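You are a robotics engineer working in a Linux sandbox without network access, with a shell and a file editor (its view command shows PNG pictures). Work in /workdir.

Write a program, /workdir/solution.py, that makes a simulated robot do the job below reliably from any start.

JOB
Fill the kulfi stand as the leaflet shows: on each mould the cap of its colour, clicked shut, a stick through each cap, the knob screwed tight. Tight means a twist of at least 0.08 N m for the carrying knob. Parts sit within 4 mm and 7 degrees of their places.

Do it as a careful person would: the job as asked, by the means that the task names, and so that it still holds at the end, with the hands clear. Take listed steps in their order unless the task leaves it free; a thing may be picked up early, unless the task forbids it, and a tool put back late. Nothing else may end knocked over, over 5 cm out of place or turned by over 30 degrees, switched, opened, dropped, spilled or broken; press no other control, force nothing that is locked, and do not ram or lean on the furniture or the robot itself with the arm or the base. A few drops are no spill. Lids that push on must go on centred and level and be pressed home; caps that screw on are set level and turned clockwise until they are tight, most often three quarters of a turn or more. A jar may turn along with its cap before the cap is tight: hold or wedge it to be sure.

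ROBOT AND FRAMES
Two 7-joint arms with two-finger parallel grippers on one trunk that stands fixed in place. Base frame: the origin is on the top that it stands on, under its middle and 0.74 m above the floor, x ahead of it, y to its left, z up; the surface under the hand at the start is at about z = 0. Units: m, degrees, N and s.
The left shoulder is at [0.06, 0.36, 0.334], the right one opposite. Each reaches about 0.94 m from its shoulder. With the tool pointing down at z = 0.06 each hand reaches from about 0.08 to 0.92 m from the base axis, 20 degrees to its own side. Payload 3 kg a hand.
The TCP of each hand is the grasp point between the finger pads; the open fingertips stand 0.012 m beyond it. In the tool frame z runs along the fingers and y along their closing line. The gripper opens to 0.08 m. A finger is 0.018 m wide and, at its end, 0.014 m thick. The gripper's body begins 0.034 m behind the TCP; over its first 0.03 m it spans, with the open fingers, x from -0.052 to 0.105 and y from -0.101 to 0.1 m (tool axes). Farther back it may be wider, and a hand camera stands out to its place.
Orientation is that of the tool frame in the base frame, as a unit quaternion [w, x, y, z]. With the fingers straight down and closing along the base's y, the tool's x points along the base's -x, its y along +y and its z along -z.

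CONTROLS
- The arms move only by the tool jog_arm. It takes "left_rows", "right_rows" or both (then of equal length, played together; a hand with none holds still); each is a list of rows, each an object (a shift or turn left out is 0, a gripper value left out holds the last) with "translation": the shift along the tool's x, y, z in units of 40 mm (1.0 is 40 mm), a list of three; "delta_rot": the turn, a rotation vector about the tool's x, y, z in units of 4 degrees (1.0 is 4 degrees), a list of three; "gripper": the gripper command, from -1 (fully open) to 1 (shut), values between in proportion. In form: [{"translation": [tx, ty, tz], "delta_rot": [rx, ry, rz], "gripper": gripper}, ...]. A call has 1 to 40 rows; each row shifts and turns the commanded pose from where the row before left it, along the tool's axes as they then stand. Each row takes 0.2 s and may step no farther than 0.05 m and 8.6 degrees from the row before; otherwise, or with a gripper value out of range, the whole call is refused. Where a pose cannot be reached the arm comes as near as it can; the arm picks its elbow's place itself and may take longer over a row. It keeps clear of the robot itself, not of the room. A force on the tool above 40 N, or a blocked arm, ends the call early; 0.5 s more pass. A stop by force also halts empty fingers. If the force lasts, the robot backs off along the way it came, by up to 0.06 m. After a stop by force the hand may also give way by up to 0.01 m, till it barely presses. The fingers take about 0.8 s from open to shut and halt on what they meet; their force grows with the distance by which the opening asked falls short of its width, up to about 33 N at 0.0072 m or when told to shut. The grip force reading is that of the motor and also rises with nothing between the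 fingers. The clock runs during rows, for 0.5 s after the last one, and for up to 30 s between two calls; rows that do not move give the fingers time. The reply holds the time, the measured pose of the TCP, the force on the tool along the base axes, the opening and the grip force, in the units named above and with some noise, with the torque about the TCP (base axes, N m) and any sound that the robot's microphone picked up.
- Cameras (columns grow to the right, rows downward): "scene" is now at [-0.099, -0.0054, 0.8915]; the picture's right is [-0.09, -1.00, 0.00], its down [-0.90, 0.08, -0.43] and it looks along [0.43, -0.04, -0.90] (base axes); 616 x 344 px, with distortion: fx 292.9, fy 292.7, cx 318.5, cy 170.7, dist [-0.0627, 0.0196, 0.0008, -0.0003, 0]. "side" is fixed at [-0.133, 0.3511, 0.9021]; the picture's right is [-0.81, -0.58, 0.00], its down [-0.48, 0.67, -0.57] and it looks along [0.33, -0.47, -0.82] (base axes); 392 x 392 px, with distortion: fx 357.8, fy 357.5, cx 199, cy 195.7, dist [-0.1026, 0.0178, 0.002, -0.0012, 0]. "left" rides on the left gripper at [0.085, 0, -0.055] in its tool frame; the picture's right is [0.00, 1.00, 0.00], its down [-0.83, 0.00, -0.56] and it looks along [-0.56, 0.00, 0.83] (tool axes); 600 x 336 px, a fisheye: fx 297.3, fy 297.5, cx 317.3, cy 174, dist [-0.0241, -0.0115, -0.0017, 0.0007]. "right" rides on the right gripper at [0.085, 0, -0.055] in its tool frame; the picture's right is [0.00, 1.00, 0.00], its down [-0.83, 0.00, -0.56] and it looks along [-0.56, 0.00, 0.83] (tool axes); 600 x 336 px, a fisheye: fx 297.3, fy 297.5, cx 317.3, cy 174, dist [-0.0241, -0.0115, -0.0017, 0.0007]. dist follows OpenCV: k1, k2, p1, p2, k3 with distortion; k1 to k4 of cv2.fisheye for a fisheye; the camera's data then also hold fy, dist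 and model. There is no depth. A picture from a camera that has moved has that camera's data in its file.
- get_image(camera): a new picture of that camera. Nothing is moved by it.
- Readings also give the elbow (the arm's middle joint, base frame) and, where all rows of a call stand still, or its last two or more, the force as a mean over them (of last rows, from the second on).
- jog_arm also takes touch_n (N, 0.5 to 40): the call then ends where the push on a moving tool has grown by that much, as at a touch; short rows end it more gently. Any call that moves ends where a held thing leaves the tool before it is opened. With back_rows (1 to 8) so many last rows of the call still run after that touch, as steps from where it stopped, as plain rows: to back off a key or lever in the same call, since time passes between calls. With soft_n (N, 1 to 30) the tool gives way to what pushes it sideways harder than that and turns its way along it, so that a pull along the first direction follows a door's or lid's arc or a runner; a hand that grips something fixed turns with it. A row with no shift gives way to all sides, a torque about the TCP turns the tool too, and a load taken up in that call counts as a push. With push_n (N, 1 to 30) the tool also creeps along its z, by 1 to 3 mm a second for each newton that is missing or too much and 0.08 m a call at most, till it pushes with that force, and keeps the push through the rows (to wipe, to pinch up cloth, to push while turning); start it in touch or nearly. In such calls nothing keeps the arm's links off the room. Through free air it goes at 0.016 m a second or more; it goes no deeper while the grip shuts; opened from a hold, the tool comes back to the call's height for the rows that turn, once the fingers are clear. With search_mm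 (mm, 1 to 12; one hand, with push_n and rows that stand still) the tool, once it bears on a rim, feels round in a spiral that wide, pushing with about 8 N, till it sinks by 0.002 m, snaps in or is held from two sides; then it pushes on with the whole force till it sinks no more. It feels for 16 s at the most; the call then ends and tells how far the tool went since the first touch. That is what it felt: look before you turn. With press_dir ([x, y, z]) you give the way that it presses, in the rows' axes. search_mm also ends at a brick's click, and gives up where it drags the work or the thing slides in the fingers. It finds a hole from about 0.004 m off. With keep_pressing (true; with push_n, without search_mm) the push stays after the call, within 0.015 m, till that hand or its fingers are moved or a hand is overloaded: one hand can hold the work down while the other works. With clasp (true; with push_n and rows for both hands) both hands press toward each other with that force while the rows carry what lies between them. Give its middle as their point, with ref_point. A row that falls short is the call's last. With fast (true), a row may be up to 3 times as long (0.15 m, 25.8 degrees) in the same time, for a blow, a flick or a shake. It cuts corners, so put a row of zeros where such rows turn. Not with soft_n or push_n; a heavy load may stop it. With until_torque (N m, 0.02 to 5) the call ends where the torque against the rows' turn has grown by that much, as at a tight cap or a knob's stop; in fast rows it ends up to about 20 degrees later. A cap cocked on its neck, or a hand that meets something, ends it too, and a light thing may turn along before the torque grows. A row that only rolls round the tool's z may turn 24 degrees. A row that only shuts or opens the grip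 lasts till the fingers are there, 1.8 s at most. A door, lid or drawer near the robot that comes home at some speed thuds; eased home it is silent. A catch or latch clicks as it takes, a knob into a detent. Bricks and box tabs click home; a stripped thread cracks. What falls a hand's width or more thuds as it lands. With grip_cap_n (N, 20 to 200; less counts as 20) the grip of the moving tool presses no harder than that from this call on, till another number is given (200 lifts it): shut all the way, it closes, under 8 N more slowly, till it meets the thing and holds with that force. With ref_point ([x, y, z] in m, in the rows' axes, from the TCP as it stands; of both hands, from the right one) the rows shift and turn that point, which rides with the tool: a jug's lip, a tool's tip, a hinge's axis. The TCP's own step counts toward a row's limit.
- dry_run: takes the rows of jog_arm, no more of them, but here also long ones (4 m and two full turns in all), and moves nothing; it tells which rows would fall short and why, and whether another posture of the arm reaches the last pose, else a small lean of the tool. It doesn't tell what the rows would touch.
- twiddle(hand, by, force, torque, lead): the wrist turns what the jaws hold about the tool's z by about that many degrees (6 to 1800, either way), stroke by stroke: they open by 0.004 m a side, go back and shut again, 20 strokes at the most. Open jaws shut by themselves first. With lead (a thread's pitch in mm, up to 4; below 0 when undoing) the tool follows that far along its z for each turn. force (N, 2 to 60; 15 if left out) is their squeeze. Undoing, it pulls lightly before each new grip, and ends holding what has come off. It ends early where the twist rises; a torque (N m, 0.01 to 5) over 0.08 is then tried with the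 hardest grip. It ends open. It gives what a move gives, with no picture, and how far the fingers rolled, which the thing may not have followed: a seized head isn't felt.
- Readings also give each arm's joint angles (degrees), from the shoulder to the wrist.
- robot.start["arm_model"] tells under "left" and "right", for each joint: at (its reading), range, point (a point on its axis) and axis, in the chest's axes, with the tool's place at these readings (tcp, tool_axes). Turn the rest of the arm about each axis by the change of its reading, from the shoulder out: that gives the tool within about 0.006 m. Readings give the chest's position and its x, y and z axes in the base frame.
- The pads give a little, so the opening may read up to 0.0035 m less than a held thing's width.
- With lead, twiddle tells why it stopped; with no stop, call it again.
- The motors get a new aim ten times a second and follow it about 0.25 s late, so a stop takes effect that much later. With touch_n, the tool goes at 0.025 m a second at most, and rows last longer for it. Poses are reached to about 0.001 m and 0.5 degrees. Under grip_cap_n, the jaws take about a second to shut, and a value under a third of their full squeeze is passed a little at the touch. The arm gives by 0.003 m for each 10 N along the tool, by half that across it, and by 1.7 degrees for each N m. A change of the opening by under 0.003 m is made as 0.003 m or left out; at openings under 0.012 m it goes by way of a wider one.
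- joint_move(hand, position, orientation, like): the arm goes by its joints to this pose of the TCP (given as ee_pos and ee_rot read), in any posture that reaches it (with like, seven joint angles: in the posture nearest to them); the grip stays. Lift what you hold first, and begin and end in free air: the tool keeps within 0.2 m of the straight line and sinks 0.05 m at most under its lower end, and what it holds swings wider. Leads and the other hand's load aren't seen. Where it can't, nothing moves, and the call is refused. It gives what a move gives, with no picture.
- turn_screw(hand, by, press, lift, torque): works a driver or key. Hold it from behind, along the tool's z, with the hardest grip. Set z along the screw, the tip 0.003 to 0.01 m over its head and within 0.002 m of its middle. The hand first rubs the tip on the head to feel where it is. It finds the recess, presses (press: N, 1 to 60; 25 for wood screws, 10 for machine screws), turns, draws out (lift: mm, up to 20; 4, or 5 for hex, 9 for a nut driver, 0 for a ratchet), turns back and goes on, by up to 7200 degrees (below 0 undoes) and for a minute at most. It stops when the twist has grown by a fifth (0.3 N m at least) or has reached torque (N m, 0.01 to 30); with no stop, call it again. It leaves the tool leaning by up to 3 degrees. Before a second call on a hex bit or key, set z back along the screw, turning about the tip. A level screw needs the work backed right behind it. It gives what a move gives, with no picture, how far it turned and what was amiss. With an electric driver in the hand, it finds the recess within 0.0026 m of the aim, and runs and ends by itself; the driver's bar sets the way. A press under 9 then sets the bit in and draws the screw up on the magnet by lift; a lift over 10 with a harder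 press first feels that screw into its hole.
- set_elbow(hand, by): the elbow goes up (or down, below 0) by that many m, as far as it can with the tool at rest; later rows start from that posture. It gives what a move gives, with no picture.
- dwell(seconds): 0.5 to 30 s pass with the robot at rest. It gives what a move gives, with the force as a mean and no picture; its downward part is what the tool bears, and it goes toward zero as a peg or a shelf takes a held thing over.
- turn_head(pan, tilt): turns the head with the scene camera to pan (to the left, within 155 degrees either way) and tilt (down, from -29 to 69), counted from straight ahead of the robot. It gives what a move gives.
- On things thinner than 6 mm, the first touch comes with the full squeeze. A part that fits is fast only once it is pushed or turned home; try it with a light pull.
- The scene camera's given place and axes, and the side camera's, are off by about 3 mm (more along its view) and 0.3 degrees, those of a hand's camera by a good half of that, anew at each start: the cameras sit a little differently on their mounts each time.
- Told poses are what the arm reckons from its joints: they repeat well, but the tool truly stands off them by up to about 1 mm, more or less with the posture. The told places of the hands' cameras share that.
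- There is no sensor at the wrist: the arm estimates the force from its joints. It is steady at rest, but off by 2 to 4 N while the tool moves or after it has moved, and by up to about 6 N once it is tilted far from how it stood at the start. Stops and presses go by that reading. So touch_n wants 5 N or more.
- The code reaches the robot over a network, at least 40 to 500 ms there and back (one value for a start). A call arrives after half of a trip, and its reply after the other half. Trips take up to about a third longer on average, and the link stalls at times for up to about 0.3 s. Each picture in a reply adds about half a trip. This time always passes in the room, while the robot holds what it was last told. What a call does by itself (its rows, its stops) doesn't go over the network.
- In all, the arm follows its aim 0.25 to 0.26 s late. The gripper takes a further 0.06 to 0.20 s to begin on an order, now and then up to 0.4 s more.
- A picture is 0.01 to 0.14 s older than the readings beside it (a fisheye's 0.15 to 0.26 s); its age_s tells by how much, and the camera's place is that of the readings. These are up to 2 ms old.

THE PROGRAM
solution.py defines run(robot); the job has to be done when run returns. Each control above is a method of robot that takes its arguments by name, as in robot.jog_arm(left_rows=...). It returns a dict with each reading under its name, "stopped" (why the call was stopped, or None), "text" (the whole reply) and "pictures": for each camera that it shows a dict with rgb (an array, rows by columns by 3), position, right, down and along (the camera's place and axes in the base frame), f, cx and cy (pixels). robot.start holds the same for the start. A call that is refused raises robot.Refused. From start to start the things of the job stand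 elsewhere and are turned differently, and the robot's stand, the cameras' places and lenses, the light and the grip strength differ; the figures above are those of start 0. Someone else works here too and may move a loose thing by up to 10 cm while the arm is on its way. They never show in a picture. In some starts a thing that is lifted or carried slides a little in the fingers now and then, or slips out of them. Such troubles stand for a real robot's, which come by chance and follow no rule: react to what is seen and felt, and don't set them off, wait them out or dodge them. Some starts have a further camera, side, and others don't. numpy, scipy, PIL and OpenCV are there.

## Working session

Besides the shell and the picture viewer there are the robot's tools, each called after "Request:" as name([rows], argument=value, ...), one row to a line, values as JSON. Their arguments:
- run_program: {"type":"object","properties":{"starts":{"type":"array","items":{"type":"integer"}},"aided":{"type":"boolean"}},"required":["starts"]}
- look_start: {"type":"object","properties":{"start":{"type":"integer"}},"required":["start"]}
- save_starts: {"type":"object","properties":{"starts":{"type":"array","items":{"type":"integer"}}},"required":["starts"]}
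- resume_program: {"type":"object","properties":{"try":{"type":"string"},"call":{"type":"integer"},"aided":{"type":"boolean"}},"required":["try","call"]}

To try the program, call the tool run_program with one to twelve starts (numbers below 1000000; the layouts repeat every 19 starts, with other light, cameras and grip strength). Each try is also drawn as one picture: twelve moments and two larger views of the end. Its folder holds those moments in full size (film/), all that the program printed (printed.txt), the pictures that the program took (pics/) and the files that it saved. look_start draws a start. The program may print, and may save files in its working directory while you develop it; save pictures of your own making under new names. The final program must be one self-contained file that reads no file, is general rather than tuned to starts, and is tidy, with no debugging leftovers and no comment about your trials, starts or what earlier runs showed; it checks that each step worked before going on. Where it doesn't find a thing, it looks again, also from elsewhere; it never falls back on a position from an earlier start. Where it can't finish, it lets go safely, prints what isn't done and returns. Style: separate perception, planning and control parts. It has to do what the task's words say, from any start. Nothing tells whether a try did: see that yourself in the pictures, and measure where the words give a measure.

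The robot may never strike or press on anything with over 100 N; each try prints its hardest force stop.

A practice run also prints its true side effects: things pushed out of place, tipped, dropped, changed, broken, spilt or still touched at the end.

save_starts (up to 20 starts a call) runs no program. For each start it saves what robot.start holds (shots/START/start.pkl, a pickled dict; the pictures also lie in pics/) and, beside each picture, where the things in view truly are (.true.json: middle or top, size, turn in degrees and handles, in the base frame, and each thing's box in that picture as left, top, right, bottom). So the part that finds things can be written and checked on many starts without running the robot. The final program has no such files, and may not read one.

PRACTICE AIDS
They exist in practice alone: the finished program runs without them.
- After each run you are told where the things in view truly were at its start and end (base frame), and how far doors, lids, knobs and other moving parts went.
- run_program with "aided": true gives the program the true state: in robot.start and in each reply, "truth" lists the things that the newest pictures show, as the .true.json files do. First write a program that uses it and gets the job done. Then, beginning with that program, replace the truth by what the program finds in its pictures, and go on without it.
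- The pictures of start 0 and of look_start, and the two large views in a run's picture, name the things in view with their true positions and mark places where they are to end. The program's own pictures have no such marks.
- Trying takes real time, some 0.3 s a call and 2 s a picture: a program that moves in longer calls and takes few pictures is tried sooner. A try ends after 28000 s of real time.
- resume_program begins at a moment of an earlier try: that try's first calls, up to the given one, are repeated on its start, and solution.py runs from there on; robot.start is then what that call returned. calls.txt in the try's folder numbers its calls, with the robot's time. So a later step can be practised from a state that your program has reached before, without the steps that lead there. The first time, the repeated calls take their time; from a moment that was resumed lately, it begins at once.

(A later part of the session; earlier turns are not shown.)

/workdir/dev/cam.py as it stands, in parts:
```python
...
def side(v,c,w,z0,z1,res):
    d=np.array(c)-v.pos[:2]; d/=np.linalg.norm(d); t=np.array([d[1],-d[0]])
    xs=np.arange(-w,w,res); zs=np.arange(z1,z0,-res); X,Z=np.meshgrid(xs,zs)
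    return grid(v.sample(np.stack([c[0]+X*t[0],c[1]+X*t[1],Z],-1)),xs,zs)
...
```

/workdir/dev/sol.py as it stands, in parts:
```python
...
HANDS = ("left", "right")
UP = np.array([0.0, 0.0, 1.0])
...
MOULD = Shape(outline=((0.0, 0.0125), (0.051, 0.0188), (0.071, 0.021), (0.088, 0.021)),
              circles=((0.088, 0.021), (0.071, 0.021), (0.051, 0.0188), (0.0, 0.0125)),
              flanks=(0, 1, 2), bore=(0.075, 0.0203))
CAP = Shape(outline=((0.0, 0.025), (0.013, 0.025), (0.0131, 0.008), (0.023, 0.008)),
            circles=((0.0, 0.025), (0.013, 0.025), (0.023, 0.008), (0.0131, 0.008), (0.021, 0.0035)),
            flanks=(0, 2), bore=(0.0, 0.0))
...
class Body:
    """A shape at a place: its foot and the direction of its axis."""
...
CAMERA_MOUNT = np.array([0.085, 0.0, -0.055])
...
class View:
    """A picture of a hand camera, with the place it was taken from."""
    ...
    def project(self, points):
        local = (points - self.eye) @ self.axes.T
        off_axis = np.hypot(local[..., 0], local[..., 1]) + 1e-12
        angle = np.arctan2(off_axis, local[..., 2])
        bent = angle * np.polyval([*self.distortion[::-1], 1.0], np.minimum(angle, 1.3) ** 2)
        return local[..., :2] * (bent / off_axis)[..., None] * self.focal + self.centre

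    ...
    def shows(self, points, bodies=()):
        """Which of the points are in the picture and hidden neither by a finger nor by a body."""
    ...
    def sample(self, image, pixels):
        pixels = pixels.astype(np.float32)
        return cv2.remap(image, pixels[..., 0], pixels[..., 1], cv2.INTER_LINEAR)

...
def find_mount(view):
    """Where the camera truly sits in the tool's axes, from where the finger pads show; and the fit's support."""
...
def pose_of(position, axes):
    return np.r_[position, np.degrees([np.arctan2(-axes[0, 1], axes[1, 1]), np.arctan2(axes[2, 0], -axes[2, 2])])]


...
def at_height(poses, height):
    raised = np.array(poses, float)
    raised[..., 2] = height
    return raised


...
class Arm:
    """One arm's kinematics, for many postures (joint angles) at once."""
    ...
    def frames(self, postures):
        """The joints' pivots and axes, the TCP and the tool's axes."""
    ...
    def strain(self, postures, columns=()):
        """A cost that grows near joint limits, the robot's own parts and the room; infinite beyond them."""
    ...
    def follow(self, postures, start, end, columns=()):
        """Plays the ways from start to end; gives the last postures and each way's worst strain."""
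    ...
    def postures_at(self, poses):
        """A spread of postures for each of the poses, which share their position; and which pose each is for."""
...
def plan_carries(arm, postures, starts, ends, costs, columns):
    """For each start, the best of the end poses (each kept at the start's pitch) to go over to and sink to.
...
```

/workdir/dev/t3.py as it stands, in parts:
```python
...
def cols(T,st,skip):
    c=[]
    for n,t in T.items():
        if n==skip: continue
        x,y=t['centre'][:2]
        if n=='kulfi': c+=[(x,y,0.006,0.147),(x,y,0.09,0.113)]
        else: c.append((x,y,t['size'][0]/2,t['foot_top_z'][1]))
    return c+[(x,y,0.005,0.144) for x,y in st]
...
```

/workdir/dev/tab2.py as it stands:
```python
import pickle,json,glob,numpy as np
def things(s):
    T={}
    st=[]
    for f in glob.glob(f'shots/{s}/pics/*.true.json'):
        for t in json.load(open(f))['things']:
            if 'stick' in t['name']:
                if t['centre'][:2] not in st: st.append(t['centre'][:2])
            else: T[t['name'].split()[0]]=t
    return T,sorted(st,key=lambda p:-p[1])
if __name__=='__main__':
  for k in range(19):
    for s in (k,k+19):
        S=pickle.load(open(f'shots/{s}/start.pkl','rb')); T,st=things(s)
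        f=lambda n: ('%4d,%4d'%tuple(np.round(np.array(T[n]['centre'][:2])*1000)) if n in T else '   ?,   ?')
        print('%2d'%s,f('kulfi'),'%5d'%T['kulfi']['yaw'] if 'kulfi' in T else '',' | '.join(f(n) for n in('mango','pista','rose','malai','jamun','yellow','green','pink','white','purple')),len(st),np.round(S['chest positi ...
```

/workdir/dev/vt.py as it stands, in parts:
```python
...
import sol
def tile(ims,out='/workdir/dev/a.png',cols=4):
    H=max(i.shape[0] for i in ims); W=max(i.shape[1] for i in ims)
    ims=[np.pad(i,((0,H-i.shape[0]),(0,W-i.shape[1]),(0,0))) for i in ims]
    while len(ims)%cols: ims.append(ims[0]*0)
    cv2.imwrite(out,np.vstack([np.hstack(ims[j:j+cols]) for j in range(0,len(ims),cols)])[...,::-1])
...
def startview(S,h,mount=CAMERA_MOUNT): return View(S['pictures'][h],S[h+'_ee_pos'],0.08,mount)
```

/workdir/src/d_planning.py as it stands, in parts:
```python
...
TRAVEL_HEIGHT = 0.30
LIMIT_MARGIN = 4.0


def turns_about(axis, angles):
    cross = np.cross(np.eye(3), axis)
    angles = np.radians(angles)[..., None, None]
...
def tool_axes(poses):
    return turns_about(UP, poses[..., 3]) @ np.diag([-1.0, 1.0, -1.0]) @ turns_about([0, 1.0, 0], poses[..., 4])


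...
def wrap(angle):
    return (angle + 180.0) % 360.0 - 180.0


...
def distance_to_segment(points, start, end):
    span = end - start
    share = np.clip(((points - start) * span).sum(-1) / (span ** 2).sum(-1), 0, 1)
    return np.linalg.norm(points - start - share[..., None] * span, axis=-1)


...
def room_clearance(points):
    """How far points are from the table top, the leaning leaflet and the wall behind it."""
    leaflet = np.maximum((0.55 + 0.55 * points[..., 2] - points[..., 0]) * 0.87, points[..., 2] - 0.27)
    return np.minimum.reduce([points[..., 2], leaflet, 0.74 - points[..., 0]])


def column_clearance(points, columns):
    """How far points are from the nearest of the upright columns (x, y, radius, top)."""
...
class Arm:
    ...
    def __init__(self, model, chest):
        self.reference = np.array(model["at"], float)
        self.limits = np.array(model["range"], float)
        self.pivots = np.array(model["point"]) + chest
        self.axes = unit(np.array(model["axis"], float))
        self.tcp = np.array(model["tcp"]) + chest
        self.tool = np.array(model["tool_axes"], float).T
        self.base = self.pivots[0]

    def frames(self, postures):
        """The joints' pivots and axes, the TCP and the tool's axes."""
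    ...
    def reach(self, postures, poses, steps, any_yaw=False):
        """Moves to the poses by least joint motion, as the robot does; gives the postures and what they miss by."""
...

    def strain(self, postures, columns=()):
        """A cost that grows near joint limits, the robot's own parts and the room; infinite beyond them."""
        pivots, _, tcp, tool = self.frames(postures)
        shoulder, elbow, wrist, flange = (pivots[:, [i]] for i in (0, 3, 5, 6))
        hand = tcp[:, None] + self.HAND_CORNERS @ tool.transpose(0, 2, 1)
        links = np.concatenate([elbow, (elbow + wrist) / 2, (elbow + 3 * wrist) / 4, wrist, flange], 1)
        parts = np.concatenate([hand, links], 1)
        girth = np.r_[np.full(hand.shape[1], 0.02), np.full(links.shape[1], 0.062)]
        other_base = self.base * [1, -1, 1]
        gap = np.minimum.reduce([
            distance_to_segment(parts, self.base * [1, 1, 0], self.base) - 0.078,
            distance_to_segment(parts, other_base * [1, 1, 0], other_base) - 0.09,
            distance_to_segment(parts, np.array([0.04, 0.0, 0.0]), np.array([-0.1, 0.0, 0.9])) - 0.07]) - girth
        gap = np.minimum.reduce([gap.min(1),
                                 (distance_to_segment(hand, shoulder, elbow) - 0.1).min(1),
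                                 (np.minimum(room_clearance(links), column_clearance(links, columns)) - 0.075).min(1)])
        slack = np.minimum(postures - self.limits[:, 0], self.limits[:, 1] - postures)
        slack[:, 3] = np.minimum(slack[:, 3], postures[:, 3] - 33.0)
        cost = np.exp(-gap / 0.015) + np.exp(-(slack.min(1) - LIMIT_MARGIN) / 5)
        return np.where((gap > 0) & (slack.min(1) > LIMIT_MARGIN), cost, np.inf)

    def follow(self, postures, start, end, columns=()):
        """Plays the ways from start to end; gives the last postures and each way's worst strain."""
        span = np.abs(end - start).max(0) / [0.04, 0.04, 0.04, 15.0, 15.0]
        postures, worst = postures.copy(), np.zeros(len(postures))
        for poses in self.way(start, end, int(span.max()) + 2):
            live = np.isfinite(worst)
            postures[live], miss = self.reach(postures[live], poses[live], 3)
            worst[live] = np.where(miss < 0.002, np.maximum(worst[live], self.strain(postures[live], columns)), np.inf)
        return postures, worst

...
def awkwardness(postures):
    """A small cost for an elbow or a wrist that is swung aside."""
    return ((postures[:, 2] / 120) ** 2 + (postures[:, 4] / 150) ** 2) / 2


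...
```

```bash
cd /workdir && cat > dev/t4.py <<'E'
from vt import *
S=pickle.load(open(f'shots/0/start.pkl','rb'))
a=Arm(S['arm_model']['left'],np.array(S['chest position']))
poses=np.array([[0.378,0.185,0.083,yaw,0] for yaw in range(-180,180,15)],float)
q,i=a.postures_at(poses); print(len(q)); print(q[:5].round(),a.strain(q)[:50])
q0=np.array([S['left_joint angles']]); print(a.frames(q0)[2:],a.strain(q0), pose_of(a.frames(q0)[2][0],a.frames(q0)[3][0]))
qq,c=a.follow(q[:30],poses[i[:30]],at_height(poses[i[:30]],0.3)); print(c)
ends=np.array([[0.28,-0.07,0.091,0,0.]])
print(plan_carries(a,qq,at_height(poses[i[:30]],0.3),ends,np.zeros(1),[]))
E
python3 dev/t4.py
```

```text
1368
[[  28.    4.    0.  162.   -0.   14. -151.]
 [  28.    4.    0.  162.   -0.   14. -136.]
 [  28.    4.    0.  162.   -0.   14. -121.]
 [  28.    4.    0.  162.   -0.   14. -106.]
 [  28.    4.    0.  162.   -0.   14.  -91.]] [0.2199 0.2199 0.22   0.22   0.22   0.22   0.2199 0.2198 0.2197 0.2196 0.2195 0.2194 0.2193 0.2192 0.2191 0.2191 0.2191 0.2191    inf    inf    inf 0.2195 0.2196 0.2198 0.2198 0.2199 0.2199 0.22
 0.22   0.2199 0.2199 0.2198 0.2197 0.2196 0.2194 0.2193 0.2192 0.2191 0.2191 0.219  0.219  0.2191    inf    inf    inf 0.2194 0.2196 0.2197 0.2191 0.2191]
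(array([[0.6691, 0.0114, 0.3111]]), array([[[-1.    , -0.0009,  0.0004],
        [-0.001 ,  1.    ,  0.0009],
        [-0.0004,  0.0009, -1.    ]]])) [inf] [ 0.6691  0.0114  0.3111  0.0543 -0.0212]
[0.2464 0.2465 0.2466 0.2466 0.2466 0.2466 0.2465 0.2464 0.2463 0.2461 0.246  0.2459 0.2457 0.2456 0.2456 0.2455 0.2455 0.2456    inf    inf    inf 0.246  0.2462 0.2463 0.2464 0.2465 0.2466 0.2466
 0.2466 0.2466]
(array([[  0.28 ,  -0.07 ,   0.091,   0.   ,   0.   ],
       [  0.28 ,  -0.07 ,   0.091,   0.   ,   0.   ],
       [  0.28 ,  -0.07 ,   0.091,   0.   ,   0.   ],
       [  0.28 ,  -0.07 ,   0.091,   0.   ,   0.   ],
       [  0.28 ,  -0.07 ,   0.091,   0.   ,   0.   ],
       [  0.28 ,  -0.07 ,   0.091,   0.   ,   0.   ],
       [  0.28 ,  -0.07 ,   0.091,   0.   ,   0.   ],
       [  0.28 ,  -0.07 ,   0.091,   0.   ,   0.   ],
       [  0.28 ,  -0.07 ,   0.091,   0.   ,   0.   ],
       [  0.28 ,  -0.07 ,   0.091,   0.   ,   0.   ],
       [  0.28 ,  -0.07 ,   0.091,   0.   ,   0.   ],
       [  0.28 ,  -0.07 ,   0.091,   0.   ,   0.   ],
       [  0.28 ,  -0.07 ,   0.091,   0.   ,   0.   ],
       [  0.28 ,  -0.07 ,   0.091,   0.   ,   0.   ],
       [  0.28 ,  -0.07 ,   0.091,   0.   ,   0.   ],
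       [  0.28 ,  -0.07 ,   0.091,   0.   ,   0.   ],
       [  0.28 ,  -0.07 ,   0.091,   0.   ,   0.   ],
       [  0.28 ,  -0.07 ,   0.091,   0.   ,   0.   ],
       [  0.28 ,  -0.07 ,   0.091,   0.   ,   0.   ],
       [  0.28 ,  -0.07 ,   0.091,   0.   ,   0.   ],
       [  0.28 ,  -0.07 ,   0.091, 360.   ,   0.   ],
       [  0.28 ,  -0.07 ,   0.091, 360.   ,   0.   ],
       [  0.28 ,  -0.07 ,   0.091, 360.   ,   0.   ],
       [  0.28 ,  -0.07 ,   0.091, 360.   ,   0.   ],
       [  0.28 ,  -0.07 ,   0.091,   0.   ,   0.   ],
       [  0.28 ,  -0.07 ,   0.091,   0.   ,   0.   ],
       [  0.28 ,  -0.07 ,   0.091,   0.   ,   0.   ],
       [  0.28 ,  -0.07 ,   0.091,   0.   ,   0.   ],
       [  0.28 ,  -0.07 ,   0.091,   0.   ,   0.   ],
       [  0.28 ,  -0.07 ,   0.091,   0.   ,   0.   ]]), array([0.5005, 0.4578, 0.4167, 0.3773, 0.339 , 0.3015, 0.2647, 0.2285, 0.193 , 0.1579, 0.1233, 0.0892, 0.0555, 0.0823, 0.1094, 0.1369, 0.1648, 0.2265,    inf,    inf, 1.5454, 1.2246, 0.5857, 0.5441,
       0.4742, 0.4351, 0.397 , 0.3596, 0.323 , 0.2869]))
```

```bash
cd /workdir && python3 - <<'E'
s=open('src/d_planning.py').read()
s=s.replace("""        shoulder, elbow, wrist, flange = (pivots[:, [i]] for i in (0, 3, 5, 6))
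""","""        shoulder, elbow, wrist = (pivots[:, [i]] for i in (0, 3, 5))
        neck = (tcp - 0.19 * tool[..., 2])[:, None]
""").replace("wrist, flange], 1)","wrist, neck], 1)").replace("0.74 - points[..., 0]","0.77 - points[..., 0]")
open('src/d_planning.py','w').write(s)
E
python3 dev/t3.py 0 14 5
```

```text
0 [array([0.67, 0.01, 0.31]), array([ 0.38, -0.38,  0.31])]
  mango   r 0.345 0.534 0.6s l p0 yaw-30 c0.87 n70 [-77, 56, 128, 153, -43, 74, 51] | r p0 yaw15 c0.40 n78 [63, 0, 0, 124, 0, 56, 48]
  pista   r 0.392 0.742 1.1s l p0 yaw75 c1.25 n4 [35, -27, -22, 149, -12, 57, 97] | l p15 yaw15 c0.47 n80  | r p0 yaw60 c0.79 n80 [59, 39, 0, 67, 0, 75, -1]
  rose    r 0.363 0.631 0.7s l p0 yaw150 c0.57 n80 [33, -31, -4, 154, -2, 57, -179] | r p0 yaw135 c0.10 n80 [54, 16, 6, 102, -2, 62, -74]
  malai   r 0.459 0.613 0.8s l p0 yaw-150 c0.04 n80 [34, -13, -2, 138, 0, 55, -117] | r p0 yaw-150 c0.04 n80 [50, 13, 0, 107, 0, 61, -159]
  jamun   r 0.190 0.571 0.6s r p0 yaw165 c0.93 n42 [11, 18, 73, 116, -19, 61, -72]
  yellow  r 0.794 0.278 0.4s l p15 yaw135 c0.74 n14 
  green   r 0.783 0.192 0.8s l p0 yaw-60 c2.10 n55 [77, 56, -3, 38, 2, 87, 15] | l p15 yaw45 c1.27 n36  | l p-15 yaw-45 c3.48 n9 
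  pink    r 0.713 0.278 0.3s l p0 yaw-45 c0.99 n36 [79, 32, -15, 78, 8, 70, 18]
  white   r 0.699 0.188 0.5s l p0 yaw-150 c0.21 n80 [75, 29, 0, 83, 0, 68, -75]
  purple  r 0.867 0.238 0.4s 
14 [array([0.54, 0.02, 0.33]), array([ 0.44, -0.42,  0.34])]
  mango   r 0.332 0.536 1.5s l p0 yaw-15 c1.30 n63 [-79, 58, 130, 155, -43, 75, 67] | l p15 yaw-30 c0.37 n80  | r p0 yaw15 c1.00 n80 [82, 0, -18, 124, 0, 56, 49] | r p15 yaw15 c0.22 n80 
  pista   r 0.372 0.744 0.7s l p0 yaw165 c0.90 n64 [11, -29, 0, 153, 0, 57, -184] | r p0 yaw90 c0.81 n80 [60, 39, 0, 66, 0, 75, -29]
  rose    r 0.345 0.634 0.7s l p0 yaw150 c0.84 n73 [-93, 58, 127, 153, -44, 76, -145] | r p0 yaw150 c0.09 n80 [53, 17, 10, 102, -3, 62, -87]
  malai   r 0.468 0.585 0.7s l p0 yaw-135 c0.05 n80 [36, -11, 0, 136, 0, 55, -99] | r p0 yaw-135 c0.08 n80 [50, 8, 0, 113, 0, 59, -175]
  jamun   r 0.194 0.651 0.7s r p0 yaw15 c0.75 n80 [74, 19, 0, 97, 0, 63, 60]
  yellow  r 0.772 0.264 0.3s l p0 yaw30 c0.60 n35 [77, 49, -13, 50, 10, 82, 97]
  green   r 0.759 0.176 0.6s l p0 yaw150 c0.86 n66 [55, 50, 41, 57, -31, 82, -122]
  pink    r 0.691 0.273 0.3s l p0 yaw120 c0.71 n24 [68, 27, 0, 86, 0, 67, -172]
  white   r 0.676 0.184 0.5s l p0 yaw-135 c0.28 n77 [76, 24, 0, 90, 0, 66, -60]
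  purple  r 0.844 0.214 0.4s 
5 [array([0.67, 0.21, 0.29]), array([ 0.56, -0.21,  0.32])]
  mango   r 0.283 0.617 1.0s l p15 yaw-30 c1.23 n80  | l p-15 yaw135 c1.82 n67  | r p0 yaw-15 c0.05 n80 [68, 13, -1, 106, 0, 61, 82]
  pista   r 0.372 0.824 0.7s l p0 yaw45 c0.55 n80 [10, -30, -12, 152, -7, 57, 48] | r p15 yaw-135 c0.49 n66 
  rose    r 0.321 0.713 1.2s l p0 yaw120 c1.22 n56 [-110, 62, 130, 157, -44, 78, -188] | l p15 yaw-30 c1.08 n80  | l p-15 yaw165 c0.49 n80  | r p0 yaw120 c0.03 n80 [64, 32, 0, 78, 0, 70, -56]
  malai   r 0.454 0.680 0.5s l p0 yaw-135 c0.12 n80 [21, -14, 2, 139, 1, 55, -112] | r p0 yaw-135 c0.11 n43 [52, 25, 0, 89, 0, 66, -173]
  jamun   r 0.209 0.812 0.6s r p15 yaw-120 c0.90 n62 
  yellow  r 0.693 0.288 0.5s l p0 yaw-30 c0.51 n75 [66, 27, 0, 85, 0, 68, 37] | r p0 yaw-135 c3.13 n2 [74, -73, -50, 161, -47, 86, -166]
  green   r 0.667 0.202 0.6s l p0 yaw-30 c0.43 n77 [74, 22, -1, 93, 0, 65, 44]
  pink    r 0.619 0.329 0.7s l p0 yaw120 c0.76 n78 [25, 18, 42, 105, -13, 62, -168] | r p0 yaw120 c1.51 n64 [-102, 52, 136, 157, -36, 70, -59] | r p15 yaw120 c0.88 n34 
  white   r 0.588 0.253 0.6s l p0 yaw-150 c0.07 n80 [71, 9, 0, 112, 0, 59, -79]
  purple  r 0.751 0.191 0.6s l p0 yaw-150 c0.29 n80 [68, 42, 12, 62, -8, 77, -71]
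```

```bash
cd /workdir && cat > dev/t5.py <<'E'
from vt import *
from tab2 import things
D=[]
for s in range(38):
    S=pickle.load(open(f'shots/{s}/start.pkl','rb')); T,st=things(s)
    for h in HANDS:
        v=startview(S,h); m,_=find_mount(v); v=startview(S,h,m)
        # finger grey
        P=v.tcp+np.array([[0.0088,sg*(0.04+0.012),z] for sg in(-1,1) for z in np.linspace(-0.002,0.008,6)])@v.tool.T
        grey=np.median(v.sample(v.rgb,v.project(P)[None])[0],0)
        for n,t in T.items():
            if n=='kulfi': continue
            f=np.array([*t['centre'][:2],t['foot_top_z'][0]]); a=np.linspace(0,6.28,24)[:,None]; ring=np.cos(a)*[1,0,0]+np.sin(a)*[0,1,0]
            if t['size'][2]>0.05: b=Body(MOULD,f,UP); sets={'fill':f+0.012*ring+[0,0,0.076],'band':f+0.0202*ring+[0,0,0.061]}
            else: b=Body(CAP,f,UP); sets={'cap':f+0.018*ring+[0,0,0.013]}
            for k,P in sets.items():
                ok=v.shows(P,[b])
                if ok.sum()>=5: D.append((k,n,s,np.median(v.sample(v.rgb,v.project(P[ok])[None])[0],0),grey))
pickle.dump(D,open('dev/col.pkl','wb'))
im=np.full((700,2100,3),255,np.uint8)
col=dict(yellow=(200,170,0),mango=(200,170,0),green=(0,150,0),pista=(0,150,0),pink=(255,80,150),rose=(255,80,150),white=(90,90,90),malai=(90,90,90),purple=(110,0,200),jamun=(110,0,200))
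import collections
R=collections.defaultdict(list)
for k,n,s,c,g in D:
    l=np.log(c+4)-np.log(g+4); u,w=l[0]-l[1],(l[0]+l[1])/2-l[2]; R[k,n].append((u,w,*c))
    cv2.circle(im,(int(350+700*['cap','fill','band'].index(k)+u*250),int(480-w*250)),3,col[n],-1)
for k in sorted(R): a=np.array(R[k]); print(k,len(a),np.median(a,0).round(2),a.std(0).round(2))
G=np.array([d[4] for d in D]); print(np.median(G,0),G.std(0),(np.log(G)-np.log(G).mean(1)[:,None]).std(0))
cv2.imwrite('dev/a.png',im[...,::-1])
E
python3 dev/t5.py
```

```text
('band', 'malai') 18 [  0.04   0.08  93.66 100.67  90.7 ] [ 0.01  0.03 16.18 17.45 16.83]
('band', 'pista') 6 [-0.34  0.27 32.69 57.68 31.65] [ 0.14  0.08 11.09 10.54 11.75]
('fill', 'malai') 16 [  0.08   0.14 161.32 155.91 135.5 ] [ 0.01  0.02 31.4  27.9  23.11]
('fill', 'pista') 8 [ -0.1    0.39 101.51 124.77  78.52] [ 0.03  0.07 18.35 22.95 11.15]
[121.4053 134.8167 135.5515] [23.6101 23.5067 23.4275] [0.0367 0.0101 0.0347]
```

View /workdir/dev/a.png

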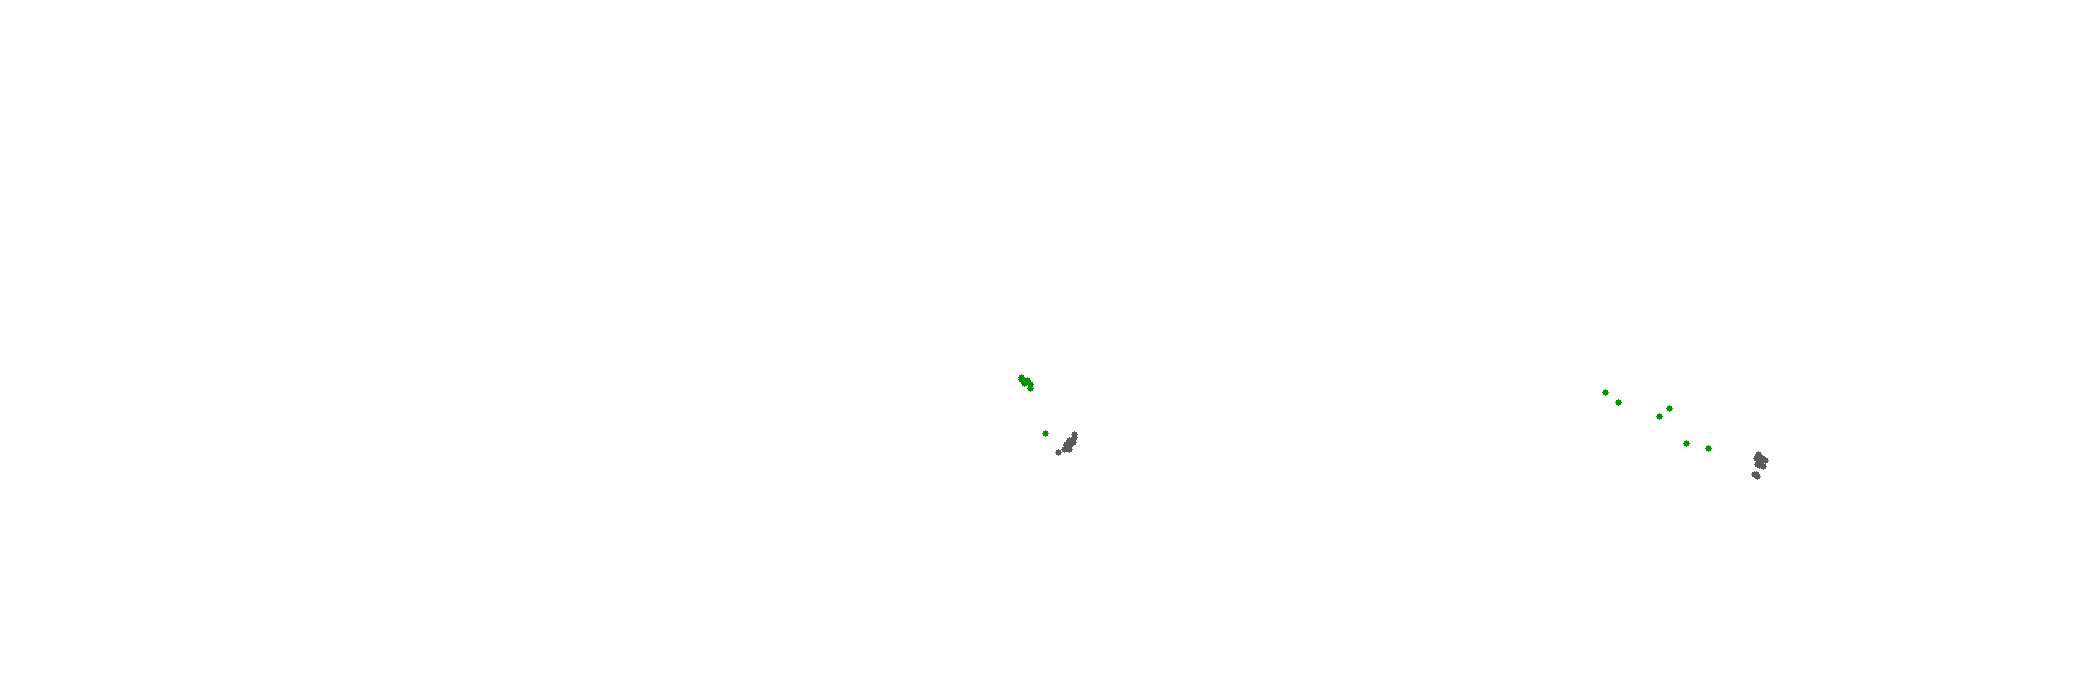

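```bash
cd /workdir && python3 - <<'E'
s=open('src/d_planning.py').read()
a=s.index("    def strain(self"); b=s.index("    def follow(self")
s=s[:a]+'''    def spheres(self, postures):
        """Spheres that fill the hand, and those that fill the forearm; and the upper arm's capsules."""
        pivots, axes, tcp, tool = self.frames(postures)
        shoulder, elbow, wrist = (pivots[:, [i]] for i in (0, 3, 5))
        hand = tcp[:, None] + self.HAND_CORNERS @ tool.transpose(0, 2, 1)
        links = np.concatenate([elbow, (elbow + wrist) / 2, (elbow + 3 * wrist) / 4, wrist,
                                wrist + 0.06 * axes[:, [5]], (tcp - 0.18 * tool[..., 2])[:, None]], 1)
        across = 0.065 * axes[:, [1]]
        capsules = [(shoulder * [1, 1, 0], shoulder, 0.075), (shoulder - across, shoulder + across, 0.065),
                    (shoulder, elbow, 0.07)]
        return hand, links, capsules

    def capsules(self, posture):
        """The whole arm in one posture, as capsules (start, end, radius)."""
        hand, links, capsules = self.spheres(posture[None])
        return capsules + [(links[0, 0], links[0, 3], 0.08), (links[0, 3], hand[0, -1], 0.11)]

    def clearance(self, postures, columns=()):
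        """How far hand and forearm stay from the rest of the robot, and the forearm from room and columns."""
        hand, links, own = self.spheres(postures)
        gaps = [np.minimum(room_clearance(links), column_clearance(links, columns)) - 0.062]
        for start, end, radius in own + self.neighbours:
            gaps.append(distance_to_segment(hand, start, end) - radius - 0.022)
        for start, end, radius in own[:2] + self.neighbours:
            gaps.append(distance_to_segment(links, start, end) - radius - 0.058)
        return np.concatenate(gaps, 1).min(1)

    def strain(self, postures, columns=()):
        """A cost that grows near the joints' limits and where clearance is short; infinite beyond."""
        gap = self.clearance(postures, columns)
        slack = np.minimum(postures - self.limits[:, 0], self.limits[:, 1] - postures)
        slack[:, 3] = np.minimum(slack[:, 3], postures[:, 3] - STRETCHED_ELBOW)
        cost = np.exp(-gap / 0.015) + np.exp(-(slack.min(1) - LIMIT_MARGIN) / 5)
        return np.where((gap > 0) & (slack.min(1) > LIMIT_MARGIN), cost, np.inf)

'''+s[b:]
s=s.replace("""LIMIT_MARGIN = 4.0
""","""LIMIT_MARGIN = 4.0
STRETCHED_ELBOW = 33.0
PARKED = np.array([0.0, -25.0, -20.0, 92.0, 0.0, 105.0, -20.0])
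HEAD_POLE = (np.array([0.04, 0.0, 0.0]), np.array([-0.1, 0.0, 0.9]), 0.07)
""").replace("""        self.base = self.pivots[0]
""","""        self.base = self.pivots[0]
        self.neighbours = [HEAD_POLE]
""").replace("return ((postures[:, 2] / 120) ** 2 + (postures[:, 4] / 150) ** 2) / 2","return (postures[:, 2] / 100) ** 2 + (postures[:, 4] / 200) ** 2")
s+='''

def plan_travel(arm, start, goal):
    """Postures, a short hop apart, that take an arm from start to goal high above the work; None if there are none."""
    def upright(posture):
        return np.r_[np.clip(posture[0] + 0.5 * posture[2], -60, 60), -15, 0, 110, 0, 85, posture[6]]

    for stops in ([], [upright((start + goal) / 2)], [upright(start), upright(goal)]):
        route = [start, *stops, goal]
        legs = [np.linspace(a, b, 25) for a, b in zip(route, route[1:])]
        hand = arm.spheres(np.vstack(legs))[0]
        if (hand[..., 2].min() > 0.215 and room_clearance(hand).min() > 0.03
                and arm.clearance(np.vstack(legs)).min() > min(0.0, arm.clearance(start[None])[0] - 0.001)):
            hops = []
            for leg in legs:
                tcp = arm.frames(leg)[2]
                bow = distance_to_segment(tcp, tcp[0], tcp[-1] + 1e-6).max()
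                sag = min(tcp[0, 2], tcp[-1, 2]) - tcp[:, 2].min()
                count = int(np.sqrt(max(bow / 0.12, sag / 0.03))) + 1
                hops += list(np.linspace(leg[0], leg[-1], count + 1)[1:])
            return hops
    return None
'''
open('src/d_planning.py','w').write(s)
E
cat > src/e_control.py <<'E'


# ======================================================================================
# Control: one hand's moves, grip and pictures
# ======================================================================================

FULL_OPENING = 0.08


class Trouble(Exception):
    """A step did not work out."""


class Hand:
    """Drives one arm and keeps its latest readings."""

    def __init__(self, robot, side, readings):
        self.robot, self.side, self.readings = robot, side, readings
        self.arm = Arm(robot.start["arm_model"][side], np.array(robot.start["chest position"]))
        self.mount = CAMERA_MOUNT
        self.sounds = []

    def call(self, control, **arguments):
        try:
            reply = getattr(self.robot, control)(**arguments)
        except self.robot.Refused as refusal:
            raise Trouble(f"{control} was refused: {refusal}") from refusal
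        self.readings.update(reply)
        if reply.get("heard"):
            self.sounds.append(str(reply["heard"]))
        return reply

    def reading(self, name):
        return np.array(self.readings[f"{self.side}_{name}"], float)

    @property
    def axes(self):
        return Rotation.from_quat(np.roll(self.reading("ee_rot"), -1)).as_matrix()

    @property
    def pose(self):
        return pose_of(self.reading("ee_pos"), self.axes)

    @property
    def posture(self):
        return self.reading("joint angles")

    @property
    def opening(self):
        return float(self.reading("gripper_width"))

    def rows(self, poses):
        """Jog rows that lead from where the tool is through the poses."""
        position, axes, rows = self.reading("ee_pos"), self.axes, []
        for pose, next_axes in zip(poses, tool_axes(np.asarray(poses))):
            turn = Rotation.from_matrix(axes.T @ next_axes).as_rotvec(degrees=True)
            rows.append({"translation": ((pose[:3] - position) @ axes / 0.04).tolist(),
                         "delta_rot": (turn / 4).tolist()})
            position, axes = pose[:3], next_axes
        return rows

    def jog(self, rows, **options):
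        return self.call("jog_arm", **{f"{self.side}_rows": rows}, **options)

    def move(self, goal, step=0.035, turn=0.0, **options):
        """Moves to the pose, turning the way that is nearest to turn; tells whether something stopped it."""
        start, goal = self.pose, np.array(goal, float)
        goal[3] = start[3] + turn + wrap(goal[3] - start[3] - turn)
        count = int(max(1.15 * np.linalg.norm((goal - start)[:3]) / step, np.linalg.norm((goal - start)[3:]) / 7.5)) + 1
        way = self.arm.way(start, goal, count)
        for poses in np.array_split(way, count // 41 + 1):
            if self.jog(self.rows(poses), **options)["stopped"]:
                return True
        if np.linalg.norm(self.pose[:3] - goal[:3]) > 0.004 or abs(wrap(self.pose[3] - goal[3])) > 3:
            raise Trouble(f"the {self.side} hand fell short of its aim")
        return False

    def travel(self, posture):
        """Takes the posture, by the joints and high above the work."""
        if np.abs(self.posture - posture).max() < 3:
            return
        hops = plan_travel(self.arm, self.posture, posture)
        if hops is None:
            raise Trouble(f"no free way for the {self.side} arm")
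        _, _, positions, axes = self.arm.frames(np.array(hops))
        for like, position, quaternion in zip(hops, positions, Rotation.from_matrix(axes).as_quat()):
            if self.call("joint_move", hand=self.side, position=position.tolist(),
                         orientation=np.roll(quaternion, 1).tolist(), like=like.tolist())["stopped"]:
                raise Trouble(f"the {self.side} arm was stopped on its way")

    def grip(self, opening):
        self.jog([{"gripper": float(np.clip(1 - 2 * opening / FULL_OPENING, -1, 1))}])

    def look(self):
        """A picture of the hand's camera, taken at rest."""
        self.call("dwell", seconds=0.5)
        picture = self.call("get_image", camera=self.side)["pictures"][self.side]
        return View(picture, self.reading("ee_pos"), self.opening, self.mount)
E
cat > dev/harness.py <<'E'


# ---- development harness ----
import pickle, time as _time
np.set_printoptions(precision=4, suppress=True, linewidth=220)
LOG=[]; TAG=['']
_look=Hand.look; _call=Hand.call
def look(self):
    v=_look(self); p=dict(self.readings['pictures'][self.side]); p['cam']=self.side; p['mount']=self.mount
    import sys
    f=sys._getframe(1); p['tag']=TAG[0]+' '+f.f_code.co_name+'<'+f.f_back.f_code.co_name
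    p['read']={k:x for k,x in self.readings.items() if k not in('pictures','arm_model','text')}; LOG.append(p); v.index=len(LOG)-1
    TRACE.write(f'   picture {len(LOG)-1} {p["tag"]}\n'); return v
TRACE=open('trace.txt','w',buffering=1); NCALL=[0]
def call(self,control,**a):
    try: r=_call(self,control,**a)
    except Trouble as t:
        TRACE.write(f'REFUSED {control} {t}\n'); raise
    NCALL[0]+=1
    if control not in('dwell','get_image') or r.get('heard'):
        extra=[l[:150] for l in r['text'].split('\n') if not l.startswith(('left_','right_','time_s','chest','head','left joints','right joints'))]
        opt={k:(len(x) if k.endswith('rows') else x) for k,x in a.items() if k not in('hand','position','orientation','like')}
        dq=np.abs(self.posture-a['like']).max().round(1) if 'like' in a else ''
        TRACE.write(f"{NCALL[0]} t{r.get('time_s')} {self.side[0]} {control} {opt} {self.pose.round(4)} F{self.reading('ft_force')} w{self.opening} q{self.posture.round().astype(int).tolist()} {dq} {extra or ''}\n")
    return r
Hand.look=look; Hand.call=call
def savelog(): pickle.dump(LOG,open('log.pkl','wb'))
E
cat > dev/c1.py <<'E'
def run(robot):
    R=dict(robot.start); H={h:Hand(robot,h,R) for h in HANDS}
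    for h,o in(('left','right'),('right','left')): H[h].arm.neighbours+=H[o].arm.capsules(PARKED)
    try:
        for h in HANDS:
            H[h].mount=find_mount(View(robot.start['pictures'][h],R[h+'_ee_pos'],0.08,CAMERA_MOUNT))[0]
        for h in HANDS: H[h].move(at_height(H[h].pose,0.36))
        for h in HANDS:
            nb=H[h].arm.neighbours; H[h].arm.neighbours=[HEAD_POLE]; H[h].travel(PARKED); H[h].arm.neighbours=nb
        for h,sg in(('left',1),('right',-1)):
            hand=H[h]; TAG[0]='park'; hand.look()
            for y in(0.27,0.02):
                poses=np.array([[0.33,sg*y,0.33,0,29.]])
                q,_=hand.arm.postures_at(poses); c=hand.arm.strain(q)+awkwardness(q); print(h,q[c.argmin()].round(),c.min())
                hand.travel(q[c.argmin()]); TAG[0]='survey'; hand.look()
            hand.travel(PARKED)
    finally: savelog()
E
cat > dev/build.sh <<'E'
#!/bin/bash
# usage: build.sh [extra dev files]   (no args: clean final build)
cd /workdir; cat src/[a-z]_*.py "$@" > solution.py; python3 -c "import ast;ast.parse(open('solution.py').read())"
E
chmod +x dev/build.sh; dev/build.sh dev/harness.py dev/c1.py; python3 - <<'E'
import sys; sys.path.insert(0,'dev')
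from vt import *
S=pickle.load(open(f'shots/0/start.pkl','rb'))
for h in HANDS:
    a=Arm(S['arm_model'][h],np.array(S['chest position'])); p,ax,t,R=a.frames(PARKED[None]); print(p[0,[3,5]],t,R[0,:,2],ax[0,5])
for s in range(38):
    S=pickle.load(open(f'shots/{s}/start.pkl','rb')); print(s,[np.round(S[h+'_ee_pos'],2) for h in HANDS],end=' ')
    for h in HANDS:
        a=Arm(S['arm_model'][h],np.array(S['chest position'])); q=np.array(S[h+'_joint angles']); p=np.r_[S[h+'_ee_pos'],0,0][None]; q=a.reach(q[None],at_height(p,0.36),5)[0][0]; r=plan_travel(a,q,PARKED); print(None if r is None else len(r),end=' ')
    print()
E
```

```text
[[-0.0034  0.3883  0.6533]
 [ 0.2967  0.5206  0.8694]] [[0.4114 0.5288 0.6761]] [ 0.1552 -0.1    -0.9828] [-0.3101  0.9397 -0.1445]
[[-0.0034 -0.3881  0.6533]
 [ 0.2967 -0.5203  0.8695]] [[ 0.4115 -0.5284  0.6762]] [ 0.1554  0.1001 -0.9828] [0.31   0.9397 0.1446]
0 [array([0.67, 0.01, 0.31]), array([ 0.38, -0.38,  0.31])] 1 1 
1 [array([0.66, 0.17, 0.35]), array([ 0.46, -0.3 ,  0.33])] 1 1 
2 [array([0.66, 0.  , 0.26]), array([ 0.35, -0.38,  0.33])] 1 1 
3 [array([0.6 , 0.03, 0.3 ]), array([ 0.54, -0.44,  0.25])] 1 1 
4 [array([0.58, 0.23, 0.26]), array([ 0.63, -0.3 ,  0.35])] 1 1 
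5 [array([0.67, 0.21, 0.29]), array([ 0.56, -0.21,  0.32])] 1 1 
6 [array([0.66, 0.16, 0.35]), array([ 0.51, -0.34,  0.33])] 1 1 
7 [array([0.56, 0.34, 0.25]), array([ 0.59, -0.16,  0.3 ])] 1 1 
8 [array([0.66, 0.14, 0.34]), array([ 0.51, -0.41,  0.28])] 1 1 
9 [array([0.58, 0.24, 0.3 ]), array([ 0.45, -0.25,  0.34])] 1 1 
10 [array([0.49, 0.37, 0.3 ]), array([ 0.55, -0.11,  0.27])] 1 1 
11 [array([0.59, 0.22, 0.33]), array([ 0.49, -0.19,  0.35])] 1 1 
12 [array([0.61, 0.27, 0.28]), array([ 0.49, -0.2 ,  0.34])] 1 1 
13 [array([0.58, 0.37, 0.24]), array([ 0.52, -0.16,  0.27])] 1 1 
14 [array([0.54, 0.02, 0.33]), array([ 0.44, -0.42,  0.34])] 1 1 
15 [array([0.67, 0.1 , 0.28]), array([ 0.57, -0.4 ,  0.34])] 1 1 
16 [array([0.56, 0.38, 0.34]), array([ 0.57, -0.16,  0.3 ])] 1 1 
17 [array([0.58, 0.16, 0.28]), array([ 0.47, -0.22,  0.3 ])] 1 1 
18 [array([0.61, 0.  , 0.28]), array([ 0.42, -0.37,  0.28])] 1 1 
19 [array([ 0.55, -0.04,  0.31]), array([ 0.47, -0.48,  0.3 ])] 1 1 
20 [array([0.59, 0.11, 0.34]), array([ 0.49, -0.28,  0.29])] 1 1 
21 [array([0.56, 0.06, 0.32]), array([ 0.49, -0.48,  0.26])] 1 1 
22 [array([0.61, 0.13, 0.3 ]), array([ 0.46, -0.3 ,  0.3 ])] 1 1 
23 [array([0.57, 0.19, 0.25]), array([ 0.52, -0.24,  0.34])] 1 1 
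24 [array([0.57, 0.24, 0.3 ]), array([ 0.53, -0.25,  0.26])] 1 1 
25 [array([0.61, 0.25, 0.26]), array([ 0.45, -0.24,  0.3 ])] 1 1 
26 [array([0.53, 0.34, 0.34]), array([ 0.56, -0.05,  0.33])] 1 1 
27 [array([0.64, 0.07, 0.26]), array([ 0.44, -0.34,  0.33])] 1 1 
28 [array([0.52, 0.19, 0.34]), array([ 0.6 , -0.34,  0.27])] 1 1 
29 [array([0.55, 0.43, 0.26]), array([ 0.54, -0.15,  0.28])] 1 1 
30 [array([0.65, 0.24, 0.3 ]), array([ 0.55, -0.26,  0.25])] 1 1 
31 [array([0.49, 0.27, 0.33]), array([ 0.66, -0.18,  0.29])] 1 1 
32 [array([0.49, 0.29, 0.32]), array([ 0.52, -0.21,  0.35])] 1 1 
33 [array([0.55, 0.  , 0.31]), array([ 0.39, -0.41,  0.34])] 1 1 
34 [array([0.57, 0.14, 0.28]), array([ 0.49, -0.35,  0.29])] 1 1 
35 [array([0.52, 0.36, 0.35]), array([ 0.66, -0.13,  0.26])] 1 1 
36 [array([0.59, 0.23, 0.32]), array([ 0.58, -0.31,  0.26])] 1 1 
37 [array([0.67, 0.05, 0.26]), array([ 0.39, -0.47,  0.33])] 1 1 
```

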